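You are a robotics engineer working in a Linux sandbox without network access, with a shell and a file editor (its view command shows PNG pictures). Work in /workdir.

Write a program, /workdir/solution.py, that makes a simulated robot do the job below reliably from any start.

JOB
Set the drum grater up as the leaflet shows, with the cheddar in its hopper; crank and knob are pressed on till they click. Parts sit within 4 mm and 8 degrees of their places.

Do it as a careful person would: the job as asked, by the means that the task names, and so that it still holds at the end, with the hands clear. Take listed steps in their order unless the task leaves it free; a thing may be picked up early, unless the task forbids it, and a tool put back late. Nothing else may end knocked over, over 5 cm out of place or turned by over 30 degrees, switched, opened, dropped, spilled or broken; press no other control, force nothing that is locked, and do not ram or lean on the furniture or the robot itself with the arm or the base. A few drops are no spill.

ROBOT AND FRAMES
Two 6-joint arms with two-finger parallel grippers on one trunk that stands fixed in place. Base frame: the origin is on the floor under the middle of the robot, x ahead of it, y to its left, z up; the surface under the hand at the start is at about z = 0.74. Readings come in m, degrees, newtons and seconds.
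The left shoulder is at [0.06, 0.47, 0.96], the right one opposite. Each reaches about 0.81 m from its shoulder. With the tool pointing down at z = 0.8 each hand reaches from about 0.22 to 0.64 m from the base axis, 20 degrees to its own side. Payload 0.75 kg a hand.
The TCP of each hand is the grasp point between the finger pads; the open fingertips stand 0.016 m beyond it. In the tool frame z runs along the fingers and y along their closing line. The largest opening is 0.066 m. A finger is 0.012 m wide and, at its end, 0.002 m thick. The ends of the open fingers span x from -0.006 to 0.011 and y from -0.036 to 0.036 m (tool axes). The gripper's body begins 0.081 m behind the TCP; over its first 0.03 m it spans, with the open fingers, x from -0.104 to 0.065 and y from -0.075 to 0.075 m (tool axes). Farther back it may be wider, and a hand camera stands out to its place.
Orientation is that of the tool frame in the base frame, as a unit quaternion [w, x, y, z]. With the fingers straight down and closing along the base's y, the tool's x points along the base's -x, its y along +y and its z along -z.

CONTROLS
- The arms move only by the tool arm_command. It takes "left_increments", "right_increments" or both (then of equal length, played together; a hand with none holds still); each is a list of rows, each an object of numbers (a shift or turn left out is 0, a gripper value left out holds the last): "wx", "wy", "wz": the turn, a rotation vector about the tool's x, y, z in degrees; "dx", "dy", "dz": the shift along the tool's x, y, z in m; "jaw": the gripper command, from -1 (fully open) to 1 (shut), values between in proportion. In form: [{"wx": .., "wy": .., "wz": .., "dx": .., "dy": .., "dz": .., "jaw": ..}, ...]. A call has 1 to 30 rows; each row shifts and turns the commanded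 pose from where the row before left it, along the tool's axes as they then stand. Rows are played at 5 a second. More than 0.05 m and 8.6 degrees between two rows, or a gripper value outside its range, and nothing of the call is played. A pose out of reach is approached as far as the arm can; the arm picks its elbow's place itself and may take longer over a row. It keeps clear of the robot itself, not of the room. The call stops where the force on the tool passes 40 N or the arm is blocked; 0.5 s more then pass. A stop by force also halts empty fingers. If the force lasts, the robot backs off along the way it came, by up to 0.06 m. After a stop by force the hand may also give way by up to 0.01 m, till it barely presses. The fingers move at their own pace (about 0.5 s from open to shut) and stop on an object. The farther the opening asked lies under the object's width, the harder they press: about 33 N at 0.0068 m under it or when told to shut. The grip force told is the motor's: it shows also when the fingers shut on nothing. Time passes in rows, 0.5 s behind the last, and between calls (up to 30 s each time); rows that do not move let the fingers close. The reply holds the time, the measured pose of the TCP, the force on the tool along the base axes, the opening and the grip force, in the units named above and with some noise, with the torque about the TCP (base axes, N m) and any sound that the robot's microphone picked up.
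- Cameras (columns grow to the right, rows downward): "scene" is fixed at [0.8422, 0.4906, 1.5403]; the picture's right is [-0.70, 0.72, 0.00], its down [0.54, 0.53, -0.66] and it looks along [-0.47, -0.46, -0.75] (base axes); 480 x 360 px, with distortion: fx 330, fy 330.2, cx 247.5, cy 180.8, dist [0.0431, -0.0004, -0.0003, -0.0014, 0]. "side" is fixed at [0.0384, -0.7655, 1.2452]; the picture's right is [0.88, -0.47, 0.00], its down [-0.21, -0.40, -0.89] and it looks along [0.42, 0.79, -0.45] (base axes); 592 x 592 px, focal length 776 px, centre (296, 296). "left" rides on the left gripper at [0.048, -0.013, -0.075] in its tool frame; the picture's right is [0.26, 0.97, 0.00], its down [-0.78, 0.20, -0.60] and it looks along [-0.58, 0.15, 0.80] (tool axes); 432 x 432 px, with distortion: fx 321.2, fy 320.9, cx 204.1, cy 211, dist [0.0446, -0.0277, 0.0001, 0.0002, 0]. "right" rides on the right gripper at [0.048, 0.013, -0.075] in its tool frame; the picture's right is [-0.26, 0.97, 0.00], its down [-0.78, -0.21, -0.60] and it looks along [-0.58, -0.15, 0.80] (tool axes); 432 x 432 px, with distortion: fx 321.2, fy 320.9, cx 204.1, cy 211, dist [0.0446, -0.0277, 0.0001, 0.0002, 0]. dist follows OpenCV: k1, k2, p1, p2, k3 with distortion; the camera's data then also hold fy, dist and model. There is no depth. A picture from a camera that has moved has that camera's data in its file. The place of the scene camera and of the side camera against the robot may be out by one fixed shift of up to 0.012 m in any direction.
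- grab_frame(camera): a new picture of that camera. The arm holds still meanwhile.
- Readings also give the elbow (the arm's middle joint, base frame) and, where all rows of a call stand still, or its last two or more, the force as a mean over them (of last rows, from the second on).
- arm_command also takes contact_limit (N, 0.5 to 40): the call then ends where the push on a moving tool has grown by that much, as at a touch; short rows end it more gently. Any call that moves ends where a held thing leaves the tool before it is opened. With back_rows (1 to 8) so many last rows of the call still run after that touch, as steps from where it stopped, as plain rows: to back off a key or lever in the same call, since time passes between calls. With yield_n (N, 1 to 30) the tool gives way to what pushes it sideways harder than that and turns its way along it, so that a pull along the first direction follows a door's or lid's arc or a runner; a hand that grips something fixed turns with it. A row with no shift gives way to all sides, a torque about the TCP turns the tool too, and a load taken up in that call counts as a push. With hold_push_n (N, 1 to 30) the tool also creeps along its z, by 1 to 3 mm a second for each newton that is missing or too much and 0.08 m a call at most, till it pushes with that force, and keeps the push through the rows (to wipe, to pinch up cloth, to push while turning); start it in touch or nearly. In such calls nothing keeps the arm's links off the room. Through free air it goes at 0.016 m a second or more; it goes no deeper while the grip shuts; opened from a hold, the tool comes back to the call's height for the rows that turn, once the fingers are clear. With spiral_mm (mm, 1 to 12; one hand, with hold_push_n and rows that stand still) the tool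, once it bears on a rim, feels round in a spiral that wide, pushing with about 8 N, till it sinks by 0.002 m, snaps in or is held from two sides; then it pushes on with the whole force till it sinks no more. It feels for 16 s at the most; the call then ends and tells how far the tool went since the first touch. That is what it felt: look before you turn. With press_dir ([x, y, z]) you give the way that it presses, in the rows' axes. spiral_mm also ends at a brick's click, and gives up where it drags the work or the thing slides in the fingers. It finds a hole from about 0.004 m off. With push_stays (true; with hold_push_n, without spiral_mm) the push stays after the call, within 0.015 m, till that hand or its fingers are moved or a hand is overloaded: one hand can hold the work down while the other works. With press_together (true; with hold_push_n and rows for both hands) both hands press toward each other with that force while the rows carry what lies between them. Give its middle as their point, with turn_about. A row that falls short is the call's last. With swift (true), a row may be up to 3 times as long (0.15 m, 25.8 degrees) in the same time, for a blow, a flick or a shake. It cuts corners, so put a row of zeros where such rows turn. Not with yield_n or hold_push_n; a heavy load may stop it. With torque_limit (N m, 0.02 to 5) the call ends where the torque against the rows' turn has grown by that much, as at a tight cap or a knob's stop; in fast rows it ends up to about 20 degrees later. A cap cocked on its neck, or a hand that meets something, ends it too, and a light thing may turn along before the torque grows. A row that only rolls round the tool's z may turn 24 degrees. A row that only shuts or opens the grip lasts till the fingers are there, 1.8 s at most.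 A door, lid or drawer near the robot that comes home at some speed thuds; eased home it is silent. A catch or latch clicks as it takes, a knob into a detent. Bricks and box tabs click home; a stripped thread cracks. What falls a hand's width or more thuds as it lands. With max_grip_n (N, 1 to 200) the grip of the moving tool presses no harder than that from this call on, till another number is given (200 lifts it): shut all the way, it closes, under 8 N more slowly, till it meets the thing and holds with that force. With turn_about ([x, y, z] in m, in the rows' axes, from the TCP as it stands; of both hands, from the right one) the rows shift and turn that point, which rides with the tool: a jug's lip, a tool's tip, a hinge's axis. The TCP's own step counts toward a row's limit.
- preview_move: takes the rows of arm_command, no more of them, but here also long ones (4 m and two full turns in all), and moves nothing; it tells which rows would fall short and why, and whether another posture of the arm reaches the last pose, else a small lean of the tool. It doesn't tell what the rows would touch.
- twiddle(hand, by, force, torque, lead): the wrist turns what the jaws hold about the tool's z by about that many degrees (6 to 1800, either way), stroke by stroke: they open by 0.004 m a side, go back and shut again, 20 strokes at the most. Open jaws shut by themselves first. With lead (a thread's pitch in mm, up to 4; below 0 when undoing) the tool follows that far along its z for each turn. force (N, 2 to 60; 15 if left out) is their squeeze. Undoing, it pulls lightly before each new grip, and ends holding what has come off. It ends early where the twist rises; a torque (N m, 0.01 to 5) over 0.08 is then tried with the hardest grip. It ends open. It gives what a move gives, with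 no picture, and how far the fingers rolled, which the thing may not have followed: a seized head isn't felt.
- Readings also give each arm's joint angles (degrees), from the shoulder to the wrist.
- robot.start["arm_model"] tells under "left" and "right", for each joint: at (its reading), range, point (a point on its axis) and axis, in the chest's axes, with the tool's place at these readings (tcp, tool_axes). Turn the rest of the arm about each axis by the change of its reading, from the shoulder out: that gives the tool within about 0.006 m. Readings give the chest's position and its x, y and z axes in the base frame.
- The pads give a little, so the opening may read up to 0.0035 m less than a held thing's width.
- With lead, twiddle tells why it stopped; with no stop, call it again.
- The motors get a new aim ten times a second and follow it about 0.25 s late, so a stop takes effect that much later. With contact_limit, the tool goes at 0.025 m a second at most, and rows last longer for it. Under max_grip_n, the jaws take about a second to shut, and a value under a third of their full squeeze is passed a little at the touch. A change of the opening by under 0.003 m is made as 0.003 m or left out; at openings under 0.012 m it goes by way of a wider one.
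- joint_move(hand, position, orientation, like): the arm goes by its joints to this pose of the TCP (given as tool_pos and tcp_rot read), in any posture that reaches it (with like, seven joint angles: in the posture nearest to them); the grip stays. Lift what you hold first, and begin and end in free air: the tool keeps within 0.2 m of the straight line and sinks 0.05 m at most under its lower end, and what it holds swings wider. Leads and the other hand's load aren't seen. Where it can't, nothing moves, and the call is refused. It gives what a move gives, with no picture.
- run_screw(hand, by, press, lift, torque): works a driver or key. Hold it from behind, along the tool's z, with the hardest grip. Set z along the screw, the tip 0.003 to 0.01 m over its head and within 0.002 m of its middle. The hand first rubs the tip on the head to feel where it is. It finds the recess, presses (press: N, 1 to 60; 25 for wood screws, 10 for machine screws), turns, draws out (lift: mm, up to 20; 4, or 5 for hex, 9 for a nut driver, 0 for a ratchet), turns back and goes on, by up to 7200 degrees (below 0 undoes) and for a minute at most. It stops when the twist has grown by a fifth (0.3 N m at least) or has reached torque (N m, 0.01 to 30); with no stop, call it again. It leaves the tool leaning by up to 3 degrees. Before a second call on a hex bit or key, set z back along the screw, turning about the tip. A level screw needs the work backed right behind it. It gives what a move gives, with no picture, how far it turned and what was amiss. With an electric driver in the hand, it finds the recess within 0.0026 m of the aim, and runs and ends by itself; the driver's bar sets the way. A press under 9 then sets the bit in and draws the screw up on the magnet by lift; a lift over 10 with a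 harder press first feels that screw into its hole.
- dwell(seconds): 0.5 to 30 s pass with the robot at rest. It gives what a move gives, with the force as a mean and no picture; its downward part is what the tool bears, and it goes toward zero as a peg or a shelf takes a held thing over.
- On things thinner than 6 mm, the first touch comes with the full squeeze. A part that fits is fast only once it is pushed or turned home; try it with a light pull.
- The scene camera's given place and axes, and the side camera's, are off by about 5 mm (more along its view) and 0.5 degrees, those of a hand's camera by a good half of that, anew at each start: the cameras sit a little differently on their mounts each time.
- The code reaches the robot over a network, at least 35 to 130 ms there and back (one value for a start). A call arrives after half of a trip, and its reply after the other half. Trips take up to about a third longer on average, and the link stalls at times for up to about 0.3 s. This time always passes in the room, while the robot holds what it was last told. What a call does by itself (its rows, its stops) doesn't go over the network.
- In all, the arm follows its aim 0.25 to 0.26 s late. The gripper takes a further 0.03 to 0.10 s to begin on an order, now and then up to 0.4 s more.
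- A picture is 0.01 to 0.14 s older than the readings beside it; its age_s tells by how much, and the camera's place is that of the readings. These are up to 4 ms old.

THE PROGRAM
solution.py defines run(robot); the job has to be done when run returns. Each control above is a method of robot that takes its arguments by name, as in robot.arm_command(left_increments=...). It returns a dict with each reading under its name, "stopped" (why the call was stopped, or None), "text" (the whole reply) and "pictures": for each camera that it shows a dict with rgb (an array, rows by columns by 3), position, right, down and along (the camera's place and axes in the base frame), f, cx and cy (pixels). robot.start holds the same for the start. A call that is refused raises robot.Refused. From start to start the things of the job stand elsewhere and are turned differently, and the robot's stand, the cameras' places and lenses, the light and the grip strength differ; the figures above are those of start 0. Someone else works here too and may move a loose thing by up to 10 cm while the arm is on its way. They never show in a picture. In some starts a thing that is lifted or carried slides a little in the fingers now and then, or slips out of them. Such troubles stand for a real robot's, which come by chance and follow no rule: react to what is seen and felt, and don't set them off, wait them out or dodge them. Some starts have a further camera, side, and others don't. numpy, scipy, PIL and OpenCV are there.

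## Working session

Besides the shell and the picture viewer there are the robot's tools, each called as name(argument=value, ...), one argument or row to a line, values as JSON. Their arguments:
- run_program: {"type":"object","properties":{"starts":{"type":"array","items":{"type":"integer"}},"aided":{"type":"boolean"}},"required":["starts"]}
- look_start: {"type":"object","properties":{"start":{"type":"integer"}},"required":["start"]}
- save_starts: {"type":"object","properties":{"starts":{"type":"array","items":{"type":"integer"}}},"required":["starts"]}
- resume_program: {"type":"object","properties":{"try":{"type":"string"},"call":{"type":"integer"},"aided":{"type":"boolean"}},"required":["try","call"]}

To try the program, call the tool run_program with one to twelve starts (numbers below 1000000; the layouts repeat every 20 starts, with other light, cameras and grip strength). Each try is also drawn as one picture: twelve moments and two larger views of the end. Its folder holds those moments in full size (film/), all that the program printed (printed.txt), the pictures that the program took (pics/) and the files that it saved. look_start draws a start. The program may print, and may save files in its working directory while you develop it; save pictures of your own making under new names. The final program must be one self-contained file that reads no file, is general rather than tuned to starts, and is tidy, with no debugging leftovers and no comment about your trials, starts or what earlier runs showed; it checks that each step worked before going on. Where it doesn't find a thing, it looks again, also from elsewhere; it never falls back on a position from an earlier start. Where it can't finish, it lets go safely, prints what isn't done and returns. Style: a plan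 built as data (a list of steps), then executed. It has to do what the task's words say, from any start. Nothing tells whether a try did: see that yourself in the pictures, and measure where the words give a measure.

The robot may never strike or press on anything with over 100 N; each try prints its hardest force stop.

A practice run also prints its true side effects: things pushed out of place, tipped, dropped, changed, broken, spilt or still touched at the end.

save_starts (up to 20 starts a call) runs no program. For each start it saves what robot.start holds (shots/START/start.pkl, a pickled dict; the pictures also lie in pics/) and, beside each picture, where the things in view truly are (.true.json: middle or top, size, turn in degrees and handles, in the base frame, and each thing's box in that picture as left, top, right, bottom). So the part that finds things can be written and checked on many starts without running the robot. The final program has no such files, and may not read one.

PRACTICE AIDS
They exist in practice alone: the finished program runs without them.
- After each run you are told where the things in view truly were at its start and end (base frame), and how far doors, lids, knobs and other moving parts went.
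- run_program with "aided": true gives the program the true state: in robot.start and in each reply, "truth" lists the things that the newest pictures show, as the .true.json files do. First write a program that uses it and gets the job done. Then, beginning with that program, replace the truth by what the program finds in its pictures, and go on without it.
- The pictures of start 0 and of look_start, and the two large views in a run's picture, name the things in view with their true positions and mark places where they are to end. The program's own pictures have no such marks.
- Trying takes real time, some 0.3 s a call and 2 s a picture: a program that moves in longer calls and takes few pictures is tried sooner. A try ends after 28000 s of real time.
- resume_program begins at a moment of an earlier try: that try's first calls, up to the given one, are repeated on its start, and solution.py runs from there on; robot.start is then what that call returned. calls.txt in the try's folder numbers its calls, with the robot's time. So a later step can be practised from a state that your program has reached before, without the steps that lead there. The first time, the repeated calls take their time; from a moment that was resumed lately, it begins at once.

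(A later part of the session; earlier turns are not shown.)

```bash
cd /workdir && cat src/k_hand.py src/y_dev.py src/z_main.py; cat dev.py
```

```text
# ---------------------------------------------------------------- handling

def tool_for(belief, name, T):
    """The tool's pose that puts a held part at T."""
    return T @ inv(belief.value[name])


def reach(rig, side, name, grasp):
    """Brings the open fingers round a thing, looking at it once more on the way."""
    belief, back = rig.belief, shift(0, 0, -BACK_OFF)
    planned = belief.pose(name) @ grasp.tool
    travel(rig, side, belief.joints_for(side, planned @ back), opening(grasp.width))
    lost = observe(rig, [side], [name], spread(2, 3) if name in RESTS else 2 * IN_PLANE)
    tool = belief.pose(name) @ grasp.tool
    if lost or apart(tool, planned)[0] > 0.012:
        rig.doubtful.add(name)
        raise Trouble(f'the {name} is no longer where it was')
    rig.slide(side, tool @ shift(0, 0, -0.025))
    rig.slide(side, tool)
    rig.steer(side, tool, tool @ shift(*TIP), spread(1.3, 1.5), 4)


def pick(rig, name, move):
    """Takes a part up and sees how it lies between the fingers."""
    belief, side, width = rig.belief, move.side, move.grasp.width
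    belief.relabel(name, move.start)
    reach(rig, side, name, move.grasp)
    rig.grip(side, 0, GRIP_FORCE.get(name, 200))
    say(' gripped', name, rig.arms[side].gap, width)  #DEV
    if not -4.5 * MM < rig.arms[side].gap - width < 2.5 * MM:
        rig.grip(side, opening(width))
        rig.slide(side, belief.pose(side) @ shift(0, 0, -BACK_OFF))
        raise Trouble(f'the fingers missed the {name}')
    # Closing centres the part between the fingers and squares it to them.
    belief.hang(name, side)
    tip = belief.pose(side) @ shift(*TIP)
    off = delta(inv(tip) @ belief.pose(name) @ move.grasp.tool @ shift(*TIP), np.eye(4)) * (1, 0, 1, 0, 1, 0)
    belief.value[name] = shift(*TIP) @ nudged(np.eye(4), off) @ shift(*-TIP) @ inv(move.grasp.tool)
    belief.loosen(name, spread((1.2, 0.6, 1.2), (1.5, 3, 1.5)), tip)
    rig.slide(side, moved(belief.pose(side), LIFT * Z))
    check_hold(rig, name, [side])


def check_hold(rig, name, sides, others=()):
    """Looks at a held part, which may have slid in the fingers or out of them, and at other things with it."""
    belief, side = rig.belief, rig.belief.carrier(name)
    belief.loosen(name, spread((0.6, 0.15, 0.6), (0.3, 1, 0.3)), belief.pose(side) @ shift(*TIP))
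    lost = observe(rig, sides, [*others, name])
    if name in lost and (rig.arms[side].gap < 1.2 * MM or observe(rig, sides, [name], spread(6, 12))):
        if rig.arms[side].gap < 1.2 * MM:
            belief.hang(name, None)
            rig.doubtful.add(name)
            raise Trouble(f'the {name} has slipped out of the fingers')
    return lost


def release(rig, name, parent):
    """Opens the fingers a little and draws them back."""
    belief, side = rig.belief, rig.belief.carrier(name)
    rig.relax(side)
    belief.hang(name, parent)
    belief.loosen(name, spread(1.2, 2))
    rig.grip(side, opening(rig.arms[side].gap + 2 * MM))
    rig.slide(side, belief.pose(side) @ shift(0, 0, -BACK_OFF))


def advance(rig, name, goal, out, beyond):
    """Leads a held part toward a goal and a little beyond; returns how far short of the goal it has stayed."""
    belief, side = rig.belief, rig.belief.carrier(name)
    arm, path = rig.arms[side], rig.line(side, tool_for(belief, name, moved(goal, -out * beyond)))
    rig.send({side: arm.orders(paced(side, [arm.q, *path], 0.04))})
    miss = delta(belief.pose(name), goal)
    say('   advance', name, beyond, np.r_[miss[:3] @ goal[:3, :3], miss[3:] @ goal[:3, :3]] / spread(1, 1), arm.force)  #DEV
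    return miss[:3] @ out


def set_down(rig, name, goal):
    belief, side = rig.belief, rig.belief.carrier(name)
    travel(rig, side, belief.joints_for(side, tool_for(belief, name, moved(goal, LIFT * Z))))
    check_hold(rig, name, [side])
    rig.slide(side, tool_for(belief, name, moved(goal, 0.008 * Z)))
    for beyond in (2 * MM, 5 * MM):
        if advance(rig, name, goal, Z, beyond) < 0.7 * MM:
            break
    release(rig, name, None)


def seat_poses(belief, name):
    seat = SEATS[name]
    return [belief.pose(seat.on) @ T @ seat.pose for T in (twins('drum') if name == 'crank' else [np.eye(4)])]


def take(rig, name):
    """Gets a part into a hand so that it can go onto its seat, turning it on the table if need be; returns its goal."""
    belief, seat = rig.belief, SEATS[name]
    for _ in range(5):
        out = seat_poses(belief, name)[0][:3, :3] @ seat.out
        goals = [moved(T, out * seat.drop) for T in seat_poses(belief, name)]
        lift = out * (seat.depth - seat.drop + HOVER)
        if not belief.carrier(name):
            locate(rig, name)
            pick(rig, name, plan_move(belief, name, goals, lift))
        move = plan_move(belief, name, goals, lift)
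        if move.final:
            return inv(belief.pose(seat.on)) @ moved(move.end, -out * seat.drop)
        set_down(rig, name, move.end)
    raise Trouble(f'the {name} does not come to lie right')


def line_up(rig, name, place):
    """Holds a part just before its seat, watched by both cameras."""
    belief, seat, side = rig.belief, SEATS[name], rig.belief.carrier(name)

    def before(distance):
        return belief.pose(seat.on) @ place @ shift(*seat.out * (seat.depth + distance))

    travel(rig, side, belief.joints_for(side, tool_for(belief, name, before(HOVER))))
    points = apply(before(HOVER / 3), np.array(seat.nose) + np.c_[circle(0.02, 6), np.zeros(6)])
    _, q = viewpoint(belief, OTHER[side], points, 0.16, [belief.pose((side, 'mount'))[:3, 3]], rise=30, without=[name])
    if q is not None:
        travel(rig, OTHER[side], q, OPEN)
    sides = [side] if q is None else list(SIDES)
    check_hold(rig, name, sides, [seat.on])
    rig.slide(side, tool_for(belief, name, before(5 * MM)), 0.04)
    check_hold(rig, name, sides, [seat.on])
    return sides


def insert(rig, name, place, sides):
    """Tries a held part at its seat till it goes in, and leads it home."""
    belief, seat, side = rig.belief, SEATS[name], rig.belief.carrier(name)
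    for attempt in range(10):
        goal = belief.pose(seat.on) @ place
        out = goal[:3, :3] @ seat.out
        start = moved(goal, out * (seat.depth + 4 * MM))
        if attempt:
            rig.slide(side, tool_for(belief, name, start), 0.04)
        rig.steer(side, tool_for(belief, name, start), start @ shift(*seat.nose), spread((0.8, 0.8, 2), 1.5))
        dip = min(seat.depth, 6 * MM)
        if advance(rig, name, moved(goal, out * (seat.depth - dip)), out, 2 * MM) < dip - 2.5 * MM:
            for beyond in (2 * MM, 5 * MM, 9 * MM):
                if advance(rig, name, moved(goal, out * seat.drop), out, beyond) < 1.5 * MM:
                    return
        if attempt % 2:
            rig.slide(side, tool_for(belief, name, start), 0.04)
            belief.loosen(seat.on, spread(0.7, 1) if seat.on in SEATS else IN_PLANE)
            check_hold(rig, name, sides, [seat.on])
    raise Trouble(f'the {name} does not go in')


def misfit(belief, name):
    """How far, and by what angle, a part is off its seat."""
    centre = shift(*SHAPES[name].middle)
    return min((apart(belief.pose(name) @ centre, T @ twin @ centre) for T in seat_poses(belief, name) for twin in twins(name, 1)),
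               key=lambda pair: pair[1])


def square_up(belief, name):
    """Of the frames that a seated part may be given, takes the one of its seat."""
    belief.relabel(name, min(twins(name), key=lambda twin: apart(belief.value[name] @ twin, SEATS[name].pose)[1]))


def fit(rig, name):
    belief, seat = rig.belief, SEATS[name]
    if seat.on in SEATS: square_up(belief, seat.on)  #DEV
    place = take(rig, name)
    dev_save(rig, name)  #DEV
    sides = line_up(rig, name, place)
    insert(rig, name, place, sides)
    release(rig, name, seat.on)
    belief.value[name] = moved(belief.value[name], -seat.drop * Z)
    square_up(belief, name)
    belief.loosen(seat.on, spread(0.7, 1) if seat.on in SEATS else IN_PLANE)
    lost = observe(rig, sides, [seat.on, name])
    say('FIT', name, lost, np.array(misfit(belief, name)) * (1000, 1), delta(belief.value[name], place) / spread(1, 1))  #DEV


GRIP_FORCE = {'cheddar': 5}


def find_base(rig):
    belief, views = rig.belief, []
    views.append(look_at(rig, apply(belief.pose('base'), SHAPES['base'].skin[:12]), 0.24, views, rise=65, without=['base']))
    take_bearings(rig, views, ['base'])
    if not any(track(rig, views, 'base', size * IN_PLANE) for size in (6, 40)):
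        raise Trouble('the base is not in sight')
    dev_views(belief, views, 'base')  #DEV
    say(' base', dev_err(belief, ['base']))  #DEV


def plan_stroke(belief, goal):
    """The hand, the grasp and the base's poses for the stroke that takes the base farthest toward a goal."""
    T = belief.pose('base')
    way = delta(goal, T) * (1, 1, 0, 0, 0, 1)
    count = int(max(np.linalg.norm(way[:3]) / 0.015, abs(way[5]) / (8 * DEG))) + 1
    poses = np.array([nudged(T, way * k / count) for k in range(count + 1)])
    options = []
    for side, grasp in product(SIDES, grasps('base')):
        tools = poses @ grasp.tool
        q = belief.joints_for(side, tools)
        costs = np.maximum(strain(q), strain(belief.joints_for(side, tools @ shift(0, 0, -BACK_OFF))))
        costs[1:][np.abs(np.diff(q, axis=0)).max(1) > 0.5] = np.inf
        costs = np.maximum.accumulate(costs) + 2 * tools[0, 2, 2] - 0.4 * np.arange(count + 1)
        options += [(costs[k], k, side, grasp) for k in range(1, count + 1) if costs[k] < np.inf and tools[0, 2, 2] < -0.5]
    rooms = {side: Room(belief, side, ('base', OTHER[side])) for side in SIDES}
    for _, k, side, grasp in sorted(options, key=lambda option: option[0]):
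        if all(rooms[side].margin(U @ grasp.tool @ shift(0, 0, -back), opening(grasp.width)) > 6 * MM
               for U in poses[:k + 1] for back in (0, BACK_OFF)):
            say('stroke', side, k, count, (T @ grasp.tool)[:3, 2], way / spread(1, 1))  #DEV
            return side, grasp, poses[:k + 1]
    raise Trouble('the base is out of reach')


def drag(rig, side, poses):
    """Pulls the gripped base through some poses; the arm is soft, so it is kept taut and led on from where it has got to."""
    belief, arm = rig.belief, rig.arms[side]
    belief.hang('base', side)
    for _ in range(2 * len(poses) + 8):
        here = belief.pose('base')
        left = delta(poses[-1], here) * (1, 1, 0, 0, 0, 1)
        steps = max(np.linalg.norm(left[:3]) / 0.012, abs(left[5]) / (6 * DEG))
        taut = arm.told - arm.q - lead(side, arm.q, 0)
        wrench = np.linalg.solve(jacobian(side, arm.q, here[:3, 3]).T, STIFFNESS * taut)
        say('   drag', left / spread(1, 1), delta(poses[-1], here)[2:5] / spread(1, 1)[2:5], np.degrees(taut), wrench, arm.force)  #DEV
        if steps < 0.7:
            break
        q = rig.line(side, tool_for(belief, 'base', nudged(here, left / max(steps, 1))))[-1]
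        rig.send({side: np.linspace(arm.told, q + lead(side, q, 0) + 0.85 * taut, 4)[1:]})


def place_base(rig, _):
    belief = rig.belief
    for _ in range(8):
        goal = workplace(belief)
        distance, angle = apart(goal, belief.pose('base'))
        say('BASE off', distance, angle)  #DEV
        if distance < 0.022 and angle < 9:
            return
        side, grasp, poses = plan_stroke(belief, goal)
        reach(rig, side, 'base', grasp)
        rig.grip(side, 0)
        try:
            drag(rig, side, poses)
        except Trouble as trouble:
            say(trouble)
        rig.relax(side)
        T = belief.pose('base')
        belief.add('base', on_table(*T[:2, 3], np.arctan2(T[1, 0], T[0, 0])), spread((4, 4, 0.1), (0.02, 0.02, 4)))
        rig.grip(side, OPEN)
        rig.slide(side, belief.pose(side) @ shift(0, 0, -BACK_OFF))
        find_base(rig)


VERB=[True]
def say(*a):
    if VERB[0]==2:
        with open('log.txt','a') as f: print(' '.join(map(str,a)).replace('np.float64','').replace('np.int32','').replace('np.int64',''),file=f)
    elif VERB[0]: print(*a)
def overlay(b,v,sc=1.5,names=None):
    im=cv2.resize((255*np.clip(v.rgb[:,:,::-1]/210.,0,1)**.8).astype(np.uint8),None,fx=sc,fy=sc,interpolation=cv2.INTER_CUBIC)
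    for t in traces_in(b,v,b.things+[v.side] if names is None else names,1):
        for x,y in (t.uv+0.5)*sc-0.5: cv2.circle(im,(int(x*16),int(y*16)),8,(0,255,0),-1,cv2.LINE_AA,4)
    return im[::-1,::-1].copy()
def align(b,TR):
    ns=[n for n in b.things if n in TR and n not in('leaflet',) and b.carrier(n) is None]
    A=np.array([middle(n,b.pose(n))[:2] for n in ns]);B=np.array([TR[n]['centre'][:2] for n in ns])
    x=least_squares(lambda x:np.r_[((A-[.4,0])@hinge(2,x[2])[:2,:2].T+[.4,0]+x[:2]-B).ravel(),x[2]*0.01],np.r_[np.median(B-A,0),0],loss='cauchy',f_scale=.001).x
    return shift(x[0],x[1],0)@about(np.array([.4,0,0]),hinge(2,x[2]))
import pickle,time
np.set_printoptions(suppress=True,linewidth=200,precision=2)
NM={'grater base':'base','grater post':'post','grater barrel':'barrel','grating drum':'drum','grater hopper':'hopper','cheddar block':'cheddar','grater pusher':'pusher','small blue bowl':'bowl','grater crank':'crank','grater knob':'knob','grater leaflet':'leaflet'}
def tname(t): return NM.get(t['name']) or ('left board' if t['size'][2]>0.015 else 'right board')
T0=time.time();DEV=dict(calls=0,truth={},t=0)
def dev_log(*a):
    with open('log.pk','ab') as f: pickle.dump(a,f)
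def dev_sent(rig,orders,last,reply,options):
    DEV['t']=reply['time_s']
    if last:
        for h in orders: a=rig.arms[h];dev_log('sent',DEV['calls'],h,orders[h],a.told,None,a.q,options,{k:v for k,v in reply.items() if k not in('pictures','truth')})
    extra=[l for l in reply['text'].split('\n') if l and not l.startswith(('left_','right_','left joints','right joints','time_s','chest','truth'))]
    extra=[l for l in extra if not l.lower().startswith(('played','all rows'))]
    if reply['stopped'] or extra: say('  !!',DEV['calls'],reply['stopped'],' / '.join(extra)[:400])
def dev_look(rig,side,q): dev_log('look',DEV['calls'],side,q,rig.arms[side].q)
class Spy:
    def __init__(s,r): s.r=r;s.start=r.start;s.Refused=r.Refused
    def __getattr__(s,k):
        def f(**kw):
            o=getattr(s.r,k)(**kw);DEV['calls']+=1
            if k=='grab_frame' and o.get('truth'): DEV['truth'].update({tname(t):t for t in o['truth']})
            return o
        return f
def dev_views(b,views,tag,names=None):
    n=f"{DEV['calls']:03d}_{tag.replace(' ','')}";cv2.imwrite(n+'.jpg',np.hstack([overlay(b,v,1.5,names) for v in views]))
    pickle.dump((b.__dict__,[dict(side=v.side,rgb=v.rgb,f=v.focal[0],fy=v.focal[1],cx=v.centre[0],cy=v.centre[1],dist=v.lens,gain=v.gain,st={h:tuple(x) for h,x in v.stances.items()}) for v in views],DEV['truth']),open(n+'.pk','wb'))
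def dev_err(b,names):
    TR=DEV['truth']
    if not TR: return ''
    W=DEV.get('W',np.eye(4))
    return ' '.join(f"{n}{((middle(n,W@b.pose(n))-TR[n]['centre'])*1000).round(1)} tilt {np.degrees(np.arccos(np.clip(b.pose(n)[2,2],-1,1))):.1f}/{TR[n]['tilt']}" for n in names if n in TR and n in b)
import copyreg
copyreg.pickle(Stance,lambda s:(tuple,(tuple(s),)))
def dev_save(rig,tag):
    pickle.dump((DEV,tag,rig.belief.__dict__,{h:a.__dict__ for h,a in rig.arms.items()},{k:v for k,v in rig.__dict__.items() if k not in('robot','belief','arms','views')}),open(f"state_{DEV['calls']:03d}.pk",'wb'));say('== state',tag,'call',DEV['calls'],'t',DEV['t'],'cpu',round(time.process_time()),'wall',round(time.time()-T0))
def dev_load(rig):
    import os
    rig.robot=Spy(rig.robot);VERB[0]=2;cv2.setNumThreads(1)
    if rig.robot.start['time_s']<1: return 0
    d,tag,b,a,r=pickle.load(open(open('/workdir/resume.txt').read().strip(),'rb'));DEV.update(d);rig.belief.__dict__.update(b);rig.__dict__.update(r)
    rig.belief.stances={h:Stance(*s) for h,s in b['stances'].items()}
    for h in a: rig.arms[h].__dict__.update(a[h])
    return tag
PLAN = [(place_base, 'base'), (fit, 'bowl'), (fit, 'post'), (fit, 'barrel'), (fit, 'drum')]


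def run(robot):
    rig = Rig(robot)
    tag = dev_load(rig)
    if not tag:
        survey(rig)
    for do, name in PLAN:
        if tag and name != tag:
            continue
        tag = None
        dev_save(rig, name)
        do(rig, name)
    dev_save(rig, 'crank')
import glob,pickle,time,sys,os
os.environ['OPENBLAS_NUM_THREADS']='1'
for f in sorted(glob.glob('/workdir/src/*.py')): exec(compile(open(f).read(),f,'exec'))
cv2.setNumThreads(1)
np.set_printoptions(suppress=True,linewidth=200,precision=2)
NM={'grater base':'base','grater post':'post','grater barrel':'barrel','grating drum':'drum','grater hopper':'hopper','cheddar block':'cheddar','grater pusher':'pusher','small blue bowl':'bowl','grater crank':'crank','grater knob':'knob','grater leaflet':'leaflet'}
def tname(t): return NM.get(t['name']) or ('left board' if t['size'][2]>0.015 else 'right board')
def loadsv(s):
    b=Belief();V=[];home={h:inverse(h,pose(rot(1,180),(0.28,-SIDES[h]*0.5,1.05))) for h in SIDES}
    for h in SIDES: b.add((h,-1),np.eye(4),spread(.35,.1));b.stances[h]=Stance(home[h],0.066,(h,-1))
    for h in SIDES:
        for i in range(5):
            p=pickle.load(open(f'/workdir/sv/{s}/s{h[0]}{i}.pkl','rb'))['pic']
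            C=frame(p['position'],p['along'],p['down']);b.add((h,i),np.eye(4),spread(.35,.1))
            v=View(h,p,{**b.stances,h:Stance(inverse(h,C@inv(MOUNT[h])),0.066,(h,i))});v.balance(C);V.append(v)
    return b,V,{tname(t):t for t in pickle.load(open(f'/workdir/sv/{s}/start.pk','rb'))['truth']}

def loadlog(g):
    L=[];f=open(glob.glob(f'/workdir/runs/{g}*/log.pk')[0],'rb')
    while True:
        try:L.append(pickle.load(f))
        except EOFError:return L
def loadpk(f):
    d,vs,TR=pickle.load(open(f,'rb'));b=Belief();b.__dict__.update(d);b.stances={h:Stance(*s) for h,s in b.stances.items()};V=[]
    for p in vs:
        v=View(p['side'],p,{h:Stance(*s) for h,s in p['st'].items()});v.balance(b.pose(v.camera,v.stances),p['gain']);V.append(v)
    return b,V,TR
```

```bash
cd /workdir && cat src/e_vision.py
```

```text
# ---------------------------------------------------------------- pictures

# Typical colours of each paint, under a light in which the table shows as its first entry.
PALETTE = {
    TABLE: [(160, 140, 102), (138, 118, 83), (110, 88, 55)],
    WOOD: [(150, 107, 60), (175, 130, 77), (137, 99, 58), (135, 92, 48), (108, 76, 41), (75, 49, 21)],
    RED: [(133, 75, 58), (126, 54, 38), (121, 43, 28), (118, 37, 22), (107, 28, 13), (80, 22, 9), (57, 9, 3)],
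    CREAM: [(178, 151, 101), (144, 117, 72), (102, 83, 50), (100, 76, 39), (91, 64, 27), (49, 35, 15)],
    ORANGE: [(198, 128, 42), (193, 128, 51), (160, 100, 30), (130, 77, 18), (104, 56, 7), (94, 53, 12)],
    BLUE: [(104, 103, 92), (78, 86, 84), (55, 70, 74), (36, 49, 54), (23, 31, 32), (55, 52, 42)],
    BLACK: [(74, 67, 54), (50, 43, 33), (36, 29, 20), (32, 21, 10), (22, 17, 10), (7, 5, 2)],
    STEEL: [(217, 207, 183), (131, 115, 85), (90, 69, 41), (77, 67, 49), (55, 46, 31), (30, 23, 13)],
    GLASS: [(132, 126, 102), (120, 111, 85), (102, 98, 77), (110, 96, 68), (112, 91, 59), (114, 89, 53)],
    PAPER: [(180, 156, 115), (150, 128, 92), (126, 105, 73)],
}
TONE = np.array([[0, 5, 0], [22, -22, 0], [0, -18, 18]], np.float32)
CONTRAST = np.array([[1 / 3, 1 / 3, 1 / 3], [1.2, -1.2, 0], [0.5, 0.5, -1]], np.float32) * np.float32([1, 1.09, 1.33])
BINS, COARSE = 12, 3
MODEL_ERROR = np.diag(spread(0.2, 0.15) ** 2)


def tone(rgb):
    return np.log(np.asarray(rgb, np.float32) + 12) @ TONE.T


def unlikeness(tones, colours):
    """The squared distance from each tone to each of some colours."""
    colours = tone(colours)
    return (tones ** 2).sum(-1)[..., None] - 2 * tones @ colours.T + (colours ** 2).sum(1)


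class View:
    """A hand camera's picture, with the postures of both arms at its time."""

    def __init__(self, side, picture, stances):
        self.side, self.camera, self.stances = side, (side, 'mount'), dict(stances)
        self.rgb = np.asarray(picture['rgb'])
        self.size = np.array(self.rgb.shape[1::-1])
        self.focal = np.array([picture['f'], picture.get('fy', picture['f'])])
        self.centre = np.array([picture['cx'], picture['cy']])
        self.lens = [float(k) for k in picture.get('dist', np.zeros(5))]
        self._ridges = {}

    def pixels(self, x, y, z):
        k1, k2, p1, p2, k3 = self.lens
        z = np.maximum(z, 0.01)
        x, y = x / z, y / z
        r = np.minimum(x * x + y * y, 1.5)
        scale = 1 + r * (k1 + r * (k2 + r * k3)) + 2 * (p1 * y + p2 * x)
        (fx, fy), (cx, cy) = self.focal.tolist(), self.centre.tolist()
        return fx * (x * scale + p2 * r) + cx, fy * (y * scale + p1 * r) + cy

    def project(self, points):
        return np.column_stack(self.pixels(*points.T))

    def shows(self, uv, border=3):
        return np.all((uv > border) & (uv < self.size - 1 - border), axis=-1)

    def rays(self, uv):
        flat = cv2.undistortPoints(((uv - self.centre) / self.focal)[:, None], np.eye(3), np.array(self.lens))
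        return unit(np.column_stack([flat[:, 0], np.ones(len(uv))]))

    @cached_property
    def grid(self):
        """The rays through a coarse grid of pixels."""
        u, v = np.meshgrid(*(np.arange(n // COARSE) * COARSE + (COARSE - 1) / 2 for n in self.size))
        return self.rays(np.column_stack([u.ravel(), v.ravel()]))

    @cached_property
    def slopes(self):
        """The colour gradients along the rows and the columns, in units of a faint edge."""
        image = cv2.GaussianBlur(self.rgb.astype(np.float32), (0, 0), 0.7) @ CONTRAST.T
        du, dv = cv2.Scharr(image, -1, 1, 0) / 32, cv2.Scharr(image, -1, 0, 1) / 32
        grain = np.median(np.linalg.norm(du[::4, ::4], axis=2))
        faint = np.hypot(0.010 * (cv2.GaussianBlur(image[..., 0], (0, 0), 5) + 25), np.float32(grain))[..., None]
        return du / faint, dv / faint

    def ridges(self, width):
        """For each direction, how much nearer each pixel is to an edge than its surroundings are."""
        if not self._ridges:
            du, dv = self.slopes
            y, x = np.mgrid[-4:5, -4:5]
            ways = [(float(np.cos(a)), float(np.sin(a))) for a in np.arange(BINS) * np.pi / BINS]
            strengths = []
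            for c, s in ways:
                kernel = np.exp(-(x * c + y * s) ** 2 / 0.6 - (y * c - x * s) ** 2 / 12)
                kernel[kernel < 0.1] = 0
                across = cv2.filter2D(cv2.addWeighted(du, c, dv, s, 0), -1, kernel / kernel.sum())
                strengths.append(cv2.transform(across * across, np.ones((1, 3))))
            strongest, thin = np.max(strengths, 0), []
            for (c, s), m in zip(ways, strengths):
                beside = [cv2.warpAffine(m, np.float32([[1, 0, d * c], [0, 1, d * s]]), m.shape[::-1]) for d in (1, -1)]
                thin.append(((m >= np.maximum(*beside)) & (m > 0.7 * strongest)) * (120 * m / (m + 1)))
            self._ridges[0] = np.array(thin).astype(np.uint8)
        if width not in self._ridges:
            maps = []
            for grown in self._ridges[0]:
                near = grown
                for d in range(1, 2 * width + 1):
                    grown = cv2.dilate(grown, cv2.getStructuringElement(d % 2, (3, 3)))
                    near = np.maximum(near, cv2.convertScaleAbs(grown, alpha=np.exp(-d * d / 2 / width ** 2)))
                maps.append(near.astype(np.int8) - (cv2.blur(near, (16 * width + 9,) * 2) // 2).astype(np.int8))
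            self._ridges[width] = np.array(maps)
        return self._ridges[width]

    def on_plane(self, camera, z, rays=None):
        """Where rays meet a level plane; those that do not meet it end far away."""
        rays = (self.grid if rays is None else rays) @ camera[:3, :3].T
        return camera[:3, 3] + rays * ((z - camera[2, 3]) / np.minimum(rays[:, 2:], -1e-3))

    def balance(self, camera, gain=None):
        """Takes the light's colour out, starting from a known gain if any, and rates each pixel for each paint."""
        small = cv2.resize(self.rgb.astype(np.float32), tuple(self.size // COARSE), interpolation=cv2.INTER_AREA)
        small = small.reshape(-1, 3) + 1
        x, y, _ = self.on_plane(camera, TABLE_TOP).T
        sample = small[(x > 0.26) & (x < 0.6) & (np.abs(y) < 0.55) & (small[:, 1] > 55)][::5]
        usual = np.float32([PALETTE[TABLE][0], PALETTE[WOOD][0]])
        if gain is None:
            blueness = sample[:, 2] / sample[:, 0]
            low, high = np.percentile(np.r_[blueness, 1], (70, 90))
            gain = usual[0] / np.median(np.vstack([sample[(blueness > low) & (blueness < high)], usual[:1]]), 0)
        self.gain = np.float32(gain)
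        for _ in range(4):
            misfit = unlikeness(tone(sample * self.gain), usual)
            weight = 1 / (1 + misfit.min(1) / 5) ** 2
            error = np.log(usual[misfit.argmin(1)] / (sample * gain))
            self.gain = np.float32(gain * np.exp(weight @ error / (weight.sum() + 100)))
        tones = tone(small * self.gain)
        self.misfit = np.array([np.minimum(unlikeness(tones, PALETTE[paint]).min(1), 40) for paint in sorted(PALETTE)])

    def solids(self, belief, without=()):
        """The things and fingers that may block the view, each with its pose in the camera's frame."""
        to_camera = inv(belief.pose(self.camera, self.stances))
        solids = {name: (SHAPES[name], to_camera @ belief.pose(name, self.stances))
                  for name in belief.things if name not in without}
        for side, stance in self.stances.items():
            for k, T in enumerate(fingers(to_camera @ belief.pose(side, self.stances), stance.gap)):
                solids[side, k] = FINGER_HULL, T
        return solids

    def render(self, belief, without=()):
        """The depth and paint of what is known to show in each coarse pixel."""
        camera = belief.pose(self.camera, self.stances)
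        ground = self.on_plane(camera, TABLE_TOP)
        depth = np.linalg.norm(ground - camera[:3, 3], axis=1)
        paint = np.where(belief.over_table(ground), TABLE, -1)
        for shape, T in self.solids(belief, without).values():
            distance, colour = shape.cast(inv(T)[:3, 3], self.grid @ T[:3, :3])
            nearer = (distance < depth) & (colour != GLASS) & (colour >= 0)
            depth[nearer], paint[nearer] = distance[nearer], colour[nearer]
        return (depth * self.grid[:, 2]).astype(np.float32), paint


class Trace:
    """A solid's visible edges in one view, each with the edges of the picture that it may be."""

    def __init__(self, view, shape, T, blockers, width, index=None):
        index = shape.edges_from(inv(T)[:3, 3]) if index is None else index
        points = apply(T, shape.edge[index])
        uv = view.project(points)
        run = view.project(points + shape.along[index] @ T[:3, :3].T * shape.spacing) - uv
        length = np.linalg.norm(run, axis=1)
        keep = view.shows(uv) & (length > 0.3) & (points[:, 2] > 0.02)
        lifted = apply(T, shape.edge[index] + 0.3 * MM * shape.outward[index])
        for blocker, U in blockers:
            if blocker.paints[0] != GLASS and keep.any():
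                keep[keep] = ~blocker.hides(inv(U)[:3, 3], apply(inv(U), lifted[keep]))
        self.width, self.weight, self.uv = width, np.minimum(length[keep], 10) / 15, uv[keep]
        self.pivot, self.own, self.match = apply(T, shape.middle), np.zeros(6), 0.0
        self.index = index[keep]  #DEV
        self.size = self.weight.sum() if keep.sum() > 4 else 0
        if self.size:
            points, normal = points[keep], unit(run[keep]) @ [[0, 1], [-1, 0]]
            pull = view.focal[0] / points[:, 2:] * np.c_[normal, -(normal * points[:, :2]).sum(1) / points[:, 2]]
            self.rows = np.hstack([pull, np.cross(points - self.pivot, pull)])
            self._find_edges(view, normal, shape.line[index][keep])

    def _find_edges(self, view, normal, line):
        reach = int(2.5 * self.width + 3)
        steps = np.arange(-reach, reach + 1)
        at = (self.uv[:, None] + normal[:, None] * steps[:, None]).astype(np.float32)
        du, dv = (cv2.remap(slope, at, None, cv2.INTER_CUBIC) for slope in view.slopes)
        slope = du * normal[:, None, :1] + dv * normal[:, None, 1:]
        # Neighbours on one line are averaged, which quiets the grain.
        link = 0.7 * ((line[1:] == line[:-1]) & (np.linalg.norm(np.diff(self.uv, axis=0), axis=1) < 20))[:, None, None]
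        total, count = slope.copy(), np.ones((len(slope), 1, 1))
        for here, there in ((np.s_[1:], np.s_[:-1]), (np.s_[:-1], np.s_[1:])):
            total[here] += link * slope[there]
            count[here] += link
        size = np.linalg.norm(total / count, axis=2)
        before, peak, after = size[:, :-2], size[:, 1:-1], size[:, 2:]
        place = steps[1:-1] + np.clip(0.5 * (after - before) / np.maximum(2 * peak - before - after, 1e-6), -1, 1)
        strength = ((peak > before) & (peak >= after)) * peak ** 2 / (peak ** 2 + 1.5)
        best = np.argsort(-strength, 1)[:, :4]
        self.place, self.strength = np.take_along_axis(place, best, 1), np.take_along_axis(strength, best, 1)

    def equations(self, twist):
        """The normal equations for the solid's twist, the edges being assigned as they lie after this one."""
        miss = self.place - (self.rows @ (twist + self.own))[:, None]
        fit = self.strength * np.exp(-miss ** 2 / 2 / self.width ** 2)
        weight = self.weight / (fit.sum(1) + 0.1) / self.width ** 2
        H = self.rows.T @ (self.rows * (weight * fit.sum(1))[:, None])
        b = self.rows.T @ (weight * (fit * self.place).sum(1))
        soften = np.linalg.inv(np.eye(6) + H @ MODEL_ERROR)
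        self.own, self.match = MODEL_ERROR @ soften @ (b - H @ twist), fit.max(1) @ self.weight / self.size
        return soften @ H, soften @ b


def traces_in(belief, view, names, width):
    """The traces of some things in a view; a hand's name stands for the outlines of its fingers."""
    solids, (camera, B) = view.solids(belief), belief.locate(view.camera, view.stances)
    for key, (shape, T) in solids.items():
        name, index = key if key in SHAPES else key[0], None
        x, y, z = np.abs(apply(T, shape.middle))
        if name not in names or name == OTHER[view.side] or max(x, y) > 0.72 * z + 1.25 * shape.radius:
            continue
        if name in SIDES:
            shape, eye = FINGER, inv(T)[:3, 3]
            behind = 2 * (shape.edge + 0.1 * MM * shape.outward) - eye
            index = np.flatnonzero(~shape.hides(eye, behind) & (shape.edge[:, 2] > -19.9 * MM))
        trace = Trace(view, shape, T, [solid for other, solid in solids.items() if other != key], width, index)
        if trace.size:
            trace.name, trace.view = name, view
            trace.strength **= 20 if name in SIDES else 1
            trace.chain = adjoint(inv(camera @ shift(*trace.pivot))) @ (belief.locate(name, view.stances)[1] - B)
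            yield trace


def refine(belief, views, names, widths=(2.5, 1.5, 1), learn=True):
    """Fits the edges of some things to the views; returns how well each matches and how much of it shows."""
    total = np.zeros(len(belief.cov))
    for width in widths:
        traces = [trace for view in views for trace in traces_in(belief, view, names, width)]
        step = np.zeros(len(total))
        for _ in range(6):
            information, pull = np.zeros_like(belief.cov), np.zeros(len(total))
            for trace in traces:
                H, b = trace.equations(trace.chain @ step)
                information += trace.chain.T @ (H @ trace.chain)
                pull += trace.chain.T @ b
            step = np.linalg.solve(np.eye(len(total)) + belief.cov @ information,
                                   belief.cov @ (pull + information @ total)) - total
        belief.correct(step)
        total += step
    if learn:
        belief.sharpen(information)
    sizes = {name: sum(t.size for t in traces if t.name == name) for name in names}
    return {name: (sum(t.match * t.size for t in traces if t.name == name) / max(size, 1e-9), size)
            for name, size in sizes.items()}
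```

```bash
cd /workdir && cat src/f_find.py; tail -5 runs/015*/calls.txt; ls runs/015*; cat t17.py
```

```text
# ---------------------------------------------------------------- finding things

RANDOM = np.random.default_rng(0)
TABLE_GRID = np.mgrid[0.14:0.76:0.006, -0.8:0.86:0.006].transpose(1, 2, 0)
TABLE_AREA = TABLE_GRID.reshape(-1, 2)
SLABS = {'base': (RED, 0.090, 0.056, 0.025), 'left board': (WOOD, 0.135, 0.115, 0.012),
         'right board': (WOOD, 0.135, 0.115, 0.012)}


def beyond_slab(name, T, points):
    """How far each point lies outside the outline of a board or the base, seen from above."""
    _, a, b, radius = SLABS[name]
    d = np.abs((points[..., :2] - T[:2, 3]) @ T[:2, :2]) - (a - radius, b - radius)
    return np.linalg.norm(np.maximum(d, 0), axis=-1) + np.minimum(d.max(-1), 0) - radius


def floor_under(belief, points):
    floor = np.full(points.shape[:-1], TABLE_TOP)
    for name in SLABS:
        if name in belief:
            floor[beyond_slab(name, belief.pose(name), points) < 0] = BOARD_TOP
    return floor


def on_table(x, y, yaw):
    return pose(hinge(2, yaw), (x, y, TABLE_TOP))


def find_slabs(belief, views):
    """Finds the boards and the base by their colours, and from their outlines the wrists' main errors."""
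    votes, seen, rims = np.zeros((len(PALETTE), len(TABLE_AREA))), np.full(len(TABLE_AREA), 1.0), []
    for view in views:
        camera = belief.pose(view.camera, view.stances)
        kinds = np.array([TABLE, WOOD, RED, BLUE, BLACK])
        depth, paint = view.render(belief, SHAPES)
        likeliest = np.where(view.misfit[kinds].min(0) < 12, kinds[view.misfit[kinds].argmin(0)], BLACK)
        paint = np.where((paint == TABLE) & (depth < 0.8), likeliest, -1).reshape(view.size[::-1] // COARSE)
        uv = view.project(apply(inv(camera), np.c_[TABLE_AREA, np.full(len(seen), BOARD_TOP)]))
        index = np.flatnonzero(view.shows(uv))
        found = paint[tuple((uv[index] / COARSE).astype(int).T[::-1])]
        votes[found[found >= 0], index[found >= 0]] += 1
        seen[index[found >= 0]] += 1
        table = cv2.dilate(cv2.erode(np.uint8(paint == TABLE), np.ones((3, 3))), np.ones((7, 7)))
        for colour in (WOOD, RED):
            area = cv2.morphologyEx(np.uint8(paint == colour), cv2.MORPH_OPEN, np.ones((4, 4)))
            rims.append((view, colour, view.grid[((area > cv2.erode(area, np.ones((3, 3)))) & (table > 0)).ravel()]))
    guesses = []
    for name, (colour, *_) in SLABS.items():
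        way = {'left board': 1, 'right board': -1}.get(name, 0)
        share = (votes[colour] / seen * (way * (TABLE_AREA[:, 1] - 0.05) >= 0)).reshape(TABLE_GRID.shape[:2])
        patch, yaws = TABLE_GRID[:61, :61] - TABLE_GRID[30, 30], np.radians(np.arange(-180, 0, 6))
        stamps = [beyond_slab(name, on_table(0, 0, yaw), patch) < 0 for yaw in yaws]
        cover = np.array([cv2.filter2D(share, -1, stamp / stamp.sum(), borderType=0).ravel() for stamp in stamps])
        if cover.max() < 0.2:
            raise Trouble(f'the {name} is not in sight')
        yaw, cell = np.unravel_index(cover.argmax(), cover.shape)
        guesses += [*TABLE_AREA[cell], yaws[yaw]]

    def misses(x, scale):
        for side, offsets in zip(SIDES, x[9:].reshape(2, 3)):
            belief.value[side, 'joints'] = np.r_[0, 0, 0, offsets]
        out = [x[9:] / (2 * DEG)]
        for view, colour, rays in rims:
            points = view.on_plane(belief.pose(view.camera, view.stances), TABLE_TOP + 6 * MM, rays)
            gaps = np.array([beyond_slab(name, on_table(*place), points)
                             for name, place in zip(SLABS, x[:9].reshape(3, 3)) if SLABS[name][0] == colour])
            gap = np.take_along_axis(gaps, np.abs(gaps).argmin(0)[None], 0)[0]
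            out.append(gap / np.hypot(gap, scale))
        return np.concatenate(out)

    def fit(x):
        room = np.r_[[0.05, 0.05, 0.5] * 3, [0.15] * 6]
        bounds = (x - room, x + room)
        for scale in (0.02, 0.008):
            result = least_squares(misses, x, args=(scale,), bounds=bounds, x_scale=room, max_nfev=10)
            x = result.x
        return result

    best = fit(np.r_[guesses, np.zeros(6)])
    for k in (5, 8):
        best = min(best, fit(best.x + np.pi / 2 * np.eye(15)[k]), key=lambda result: result.cost)
    misses(best.x, 0.01)
    for name, place in zip(SLABS, best.x[:9].reshape(3, 3)):
        belief.add(name, on_table(*place), spread((15, 15, 0.1), (0.02, 0.02, 4)))
    refine(belief, views, SLABS, (8, 5, 3, 2), learn=False)
    choose(belief, views, 'base', [belief.pose('base') @ pose(rot(2, a)) for a in (0, 180)],
           spread((5, 5, 0.1), (0.02, 0.02, 2)))


def find_table(belief, views):
    """Narrows the table's outline to where its colour shows."""
    votes, points = np.zeros(len(TABLE_AREA)), np.c_[TABLE_AREA, np.full(len(TABLE_AREA), TABLE_TOP)]
    for view in views:
        uv = view.project(apply(inv(belief.pose(view.camera, view.stances)), points))
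        index = np.flatnonzero(view.shows(uv))
        cell = (uv[index] // COARSE).astype(int) @ (1, view.size[0] // COARSE)
        bright = view.rgb[uv[index, 1].astype(int), uv[index, 0].astype(int), 2] * view.gain[2] > 65
        votes[index] += (view.render(belief)[1][cell] == TABLE) * ((bright & (view.misfit[TABLE, cell] < 8)) - 0.5)
    votes = votes.reshape(TABLE_GRID.shape[:2])
    near = votes[:, 70:-70].sum(1).cumsum().argmin()
    across = votes[near:].sum(0).cumsum()
    belief.table = np.array([TABLE_GRID[near, across.argmin()] + 0.012, (0.9, TABLE_GRID[0, across.argmax(), 1] - 0.012)])


def choose(belief, views, name, poses, sigma, parent=None, bonuses=None):
    """Fits a thing from each of some poses and takes the one that matches best; returns that match."""
    trials = []
    for T in poses:
        trial = belief.copy()
        trial.cov *= 1e-4
        trial.add(name, inv(trial.pose(parent)) @ T, np.zeros(6), parent)
        trial.loosen(name, sigma, shift(*middle(name, T)))
        trials.append((refine(trial, views, [name], (2, 1))[name][0], trial.value[name]))
    match, value = trials[np.argmax(np.array([t[0] for t in trials]) + (0 if bonuses is None else bonuses))]
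    belief.add(name, value, np.zeros(6), parent)
    belief.loosen(name, sigma, shift(*middle(name, belief.pose(name))))
    if len(poses) > 1: say('  choose', name, np.array([t[0] for t in trials]))  #DEV
    return match


class Search:
    """Rates many poses of one thing at a time against some views, by edges and colours."""

    def __init__(self, belief, views, name):
        self.belief, self.name, self.shape, self.scenes = belief, name, SHAPES[name], []
        for view in views:
            depth, paint = view.render(belief, [name])
            behind = np.where(paint >= 0, view.misfit[paint, np.arange(len(paint))], 2)
            evidence = np.tanh((np.minimum(behind, 10) - view.misfit) / 4).astype(np.float32)
            paint, ring = paint.reshape(view.size[::-1] // COARSE), np.ones((3, 3))
            plain = sum(cv2.erode(np.uint8(paint == colour), ring) for colour in (TABLE, WOOD)).ravel()
            self.scenes.append((view, inv(belief.pose(view.camera, view.stances)), depth, evidence, plain))

    def rate(self, poses, width):
        """Each pose's mean score, from about -1 to 1, over what shows of it."""
        shape, total, shown = self.shape, np.zeros(len(poses)), np.full(len(poses), 0.25)
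        for view, to_camera, depth, evidence, plain in self.scenes:
            T = (to_camera @ poses).astype(np.float32)
            centre = T[:, :3, :3] @ shape.middle.astype(np.float32) + T[:, :3, 3]
            index = np.flatnonzero(view.shows(view.project(centre), -60) & (centre[:, 2] < 0.55 + shape.radius))
            R, t = T[index, :3, :3], T[index, :3, 3:]
            aspect = (np.einsum('nij,ni->nj', R, centre[index]) @ ASPECTS.T).argmin(1)
            edges, skins = shape.aspects

            def place(points):
                points = R @ points.astype(np.float32).transpose(0, 2, 1)[aspect] + t
                return (*view.pixels(*points.transpose(1, 0, 2)), points[:, 2])

            def look_up(u, v, z):
                i, j = (np.clip(w + 0.5, 0, n - 1).astype(int) for w, n in zip((u, v), view.size.tolist()))
                cell = j // COARSE * (view.size[0] // COARSE) + i // COARSE
                return i, j, cell, (np.abs(i - u) < 1) & (np.abs(j - v) < 1) & (z < depth[cell] + 4 * MM)

            u, v, z = place(shape.edge[edges])
            u2, v2, _ = place(shape.edge[edges] + MM * shape.along[edges])
            way = np.round(np.arctan2(u2 - u, v - v2) * (BINS / np.pi)).astype(int) % BINS
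            i, j, cell, seen = look_up(u, v, z)
            seen = seen * (0.4 + 0.6 * plain[cell])
            score, share = (seen * view.ridges(width)[way, j, i]).mean(1) / 120, seen.mean(1)
            _, _, cell, seen = look_up(*place(shape.skin[skins]))
            score += 0.4 * share * (seen * evidence[shape.skin_paint[skins][aspect], cell]).sum(1) / (seen.sum(1) + 2)
            weight = 0.4 / np.maximum(centre[index, 2], 0.12)
            total[index] += weight * score
            shown[index] += weight * share
        return total / shown

    def settled(self, R, xy):
        """Poses of the thing turned by R, its middle over xy, lowered till it touches what is under it."""
        hull = np.vstack([self.shape.corners[::1 + len(self.shape.corners) // 80],
                          self.shape.edge[::1 + len(self.shape.edge) // 60]]) - self.shape.middle
        points = hull @ R.transpose(0, 2, 1)
        points[..., :2] += xy[:, None]
        floor = floor_under(self.belief, points)
        return stacked(R, np.c_[xy, (floor - points[..., 2]).max(1)] - R @ self.shape.middle)

    def spots(self, area, count):
        """The places in an area where colours and unexplained edges speak most for the thing."""
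        total, shown = np.zeros(len(area)), np.full(len(area), 0.5)
        points = np.c_[area, floor_under(self.belief, area) + 0.5 * self.shape.radius]
        paints, counts = np.unique(self.shape.skin_paint, return_counts=True)
        for view, to_camera, depth, evidence, plain in self.scenes:
            columns, rows = view.size // COARSE
            busy = cv2.resize(view.ridges(3).max(0).astype(np.float32) / 120, (columns, rows)).ravel() * plain
            image = busy + 0.7 * counts / counts.sum() @ evidence[paints]
            image = cv2.GaussianBlur(np.maximum(image, 0).reshape(rows, columns), (0, 0), 3)
            local = apply(to_camera, points)
            uv = view.project(local)
            index = np.flatnonzero(view.shows(uv) & (local[:, 2] < 0.65))
            cell = (uv[index] // COARSE).astype(int) @ (1, columns)
            seen = local[index, 2] < depth[cell] + 0.01
            total[index] += seen * np.sqrt(image.ravel()[cell])
            shown[index] += seen
        promise = total / shown
        self.promise = promise.copy()  #DEV
        for _ in range(count):
            if promise.max() > 0.65 * np.max(total / shown):
                spot = area[promise.argmax()]
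                promise[np.linalg.norm(area - spot, axis=1) < 0.025] = 0
                yield spot

    def resting(self, spot):
        """The best pose, with its score, for each way in which the thing may rest or lean near a spot."""
        for rest, lean in product(RESTS[self.name], (0, 0.25)):
            def poses(x):
                R = Rotation.from_rotvec(x[:, 3:] @ np.eye(3)[:2]) * Rotation.from_rotvec(x[:, 2:3] * Z)
                return self.settled(R.as_matrix() @ rest, x[:, :2])

            x = RANDOM.normal(size=(1000, 5)) * (8 * MM, 8 * MM, 9, lean, lean) + (*spot, 0, 0, 0)
            stride = np.array([4 * MM, 4 * MM, 8 * MM / self.shape.radius, lean / 2, lean / 2])
            for keep, width in ((20, 3), (12, 3), (8, 3), (4, 3), (3, 1), (2, 1)):
                x = x[np.argsort(-self.rate(poses(x), width))[:keep]]
                x = np.vstack([x, np.repeat(x, 240 // keep, 0) + RANDOM.normal(size=(240, 5)) * stride])
                stride *= 0.7
            scores = self.rate(poses(x), 1)
            yield scores.max() - 0.1 * lean, poses(x)[scores.argmax()]

    def near(self, T, cov):
        """The best pose within a covariance (of twists at the thing's middle) round T, with its score."""
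        values, axes = np.linalg.eigh(cov)
        root, centre = axes * np.sqrt(np.maximum(values, 0)), middle(self.name, T)

        def poses(x):
            d = x @ root.T
            R = Rotation.from_rotvec(d[:, 3:]).as_matrix() @ T[:3, :3]
            return stacked(R, centre + d[:, :3] - R @ self.shape.middle)

        x, stride = RANDOM.normal(size=(2500, 6)) * RANDOM.uniform(0, 1.5, (2500, 1)), 0.4
        for keep, width in ((40, 3), (20, 3), (10, 3), (5, 1), (2, 1), (1, 1)):
            scores = self.rate(poses(x), width) - 0.004 * (x ** 2).sum(1)
            x = x[np.argsort(-scores)[:keep]]
            x = np.vstack([x, np.repeat(x, 600 // keep, 0) + RANDOM.normal(size=(600, 6)) * stride])
            stride *= 0.6
        return scores.max(), poses(x[:1])[0]


def find_leaflet(belief, views):
    """Finds the leaflet, which faces the robot from behind the work."""
    search = Search(belief, views, 'leaflet')
    x, y, yaw = np.mgrid[0.56:0.82:0.01, -0.3:0.4:0.015, -0.36:0.37:0.06].reshape(3, -1)
    poses = stacked(Rotation.from_rotvec(yaw[:, None] * Z).as_matrix(), np.c_[x, y, np.full(len(x), TABLE_TOP)])
    sigma = spread((8, 8, 0.1), (0.02, 0.02, 2))
    found = [search.near(T, np.diag(sigma ** 2)) for T in poses[np.argsort(-search.rate(poses, 3))[:8]]]
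    choose(belief, views, 'leaflet', [max(found, key=lambda pair: pair[0])[1]], sigma)


def find_part(belief, views, name, area=TABLE_AREA):
    """Looks for a loose thing in an area and enters its best pose; returns its score."""
    belief.drop(name)
    search = Search(belief, views, name)
    found = []
    for spot in search.spots(area[belief.over_table(area, 0.01)], 6):
        found = sorted([*found, *search.resting(spot)], key=lambda pair: -pair[0])
        if found[0][0] > 0.62:
            break
    if not found:
        return 0
    found = sorted([*found, *search.resting(middle(name, found[0][1])[:2])], key=lambda pair: -pair[0])
    say('  found', name, np.array([f[0] for f in found[:4]]))  #DEV
    poses = []
    for score, T in found[:5]:
        if score > found[0][0] - 0.1:
            flips = [] if name in ('bowl', 'cheddar') else [rot(2 if name == 'barrel' else 0, 180)]
            poses += [T] + [T @ about(SHAPES[name].middle, R) for R in flips]
    choose(belief, views, name, poses, spread(3, 4), bonuses=0.5 * search.rate(np.array(poses), 3))
    return search.rate(belief.pose(name)[None], 1)[0]


def ground(belief, name):
    """Ties a thing to the level surface under it, if it is seen to rest flat on it."""
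    T, shape = belief.pose(name), SHAPES[name]
    up = max((rest[2] @ twin[:3, :3] for rest in RESTS[name] for twin in twins(name, 1)), key=lambda v: v @ T[2, :3])
    centre = middle(name, T)
    level = about(centre, cv2.Rodrigues(np.cross(T[:3, :3] @ up, Z))[0]) @ T
    level[2, 3] += floor_under(belief, centre[None])[0] - apply(level, shape.corners)[:, 2].min()
    if abs(middle(name, level)[2] - centre[2]) < 2.5 * MM and apart(level, T)[1] < 4:
        exact = abs(up[2]) > 0.99 or name in ('cheddar', 'post', 'hopper')
        belief.tie(name, level, shift(*centre), spread((99, 99, 0.2), (0.2, 0.2, 99)) * (1 if exact else 3))


167 360.1 s arm_command
168 361.5 s arm_command
169 363.9 s arm_command
170 364.0 s grab_frame
171 364.2 s grab_frame
117_examine_barrel.jpg
117_examine_barrel.pk
120_obs_barrel.jpg
120_obs_barrel.pk
125_obs_barrel.jpg
125_obs_barrel.pk
130_obs_post_barrel.jpg
130_obs_post_barrel.pk
133_obs_post_barrel.jpg
133_obs_post_barrel.pk
140_obs_post_barrel.jpg
140_obs_post_barrel.pk
144_examine_drum.jpg
144_examine_drum.pk
147_obs_drum.jpg
147_obs_drum.pk
153_obs_drum.jpg
153_obs_drum.pk
157_obs_barrel_drum.jpg
157_obs_barrel_drum.pk
160_obs_barrel_drum.jpg
160_obs_barrel_drum.pk
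171_obs_barrel_drum.jpg
171_obs_barrel_drum.pk
calls.txt
film
film.png
log.pk
log.txt
pics
printed.txt
solution.py
state_112.pk
state_125.pk
state_140.pk
state_153.pk
state_171.pk
from dev import *
for s in map(int,sys.argv[1:]):
    b=pickle.load(open(f'sv/{s}/belief.pkl','rb'));b.value['base']=workplace(b);print('START',s)
    for n,seat in SEATS.items():
        t=time.process_time();G=[b.pose(seat.on)@T@seat.pose for T in (twins('drum') if n=='crank' else [np.eye(4)])];out=G[0][:3,:3]@seat.out
        try: m=plan_move(b,n,[moved(g,out*seat.drop) for g in G],out*(seat.depth-seat.drop+HOVER))
        except Trouble as e: print(e)
        if time.process_time()-t>3:print('   ',round(time.process_time()-t,1))
        b.value[n]=min(G,key=lambda g:g[2,0])
print({n:len(grasps(n)) for n in PINCHES})
```

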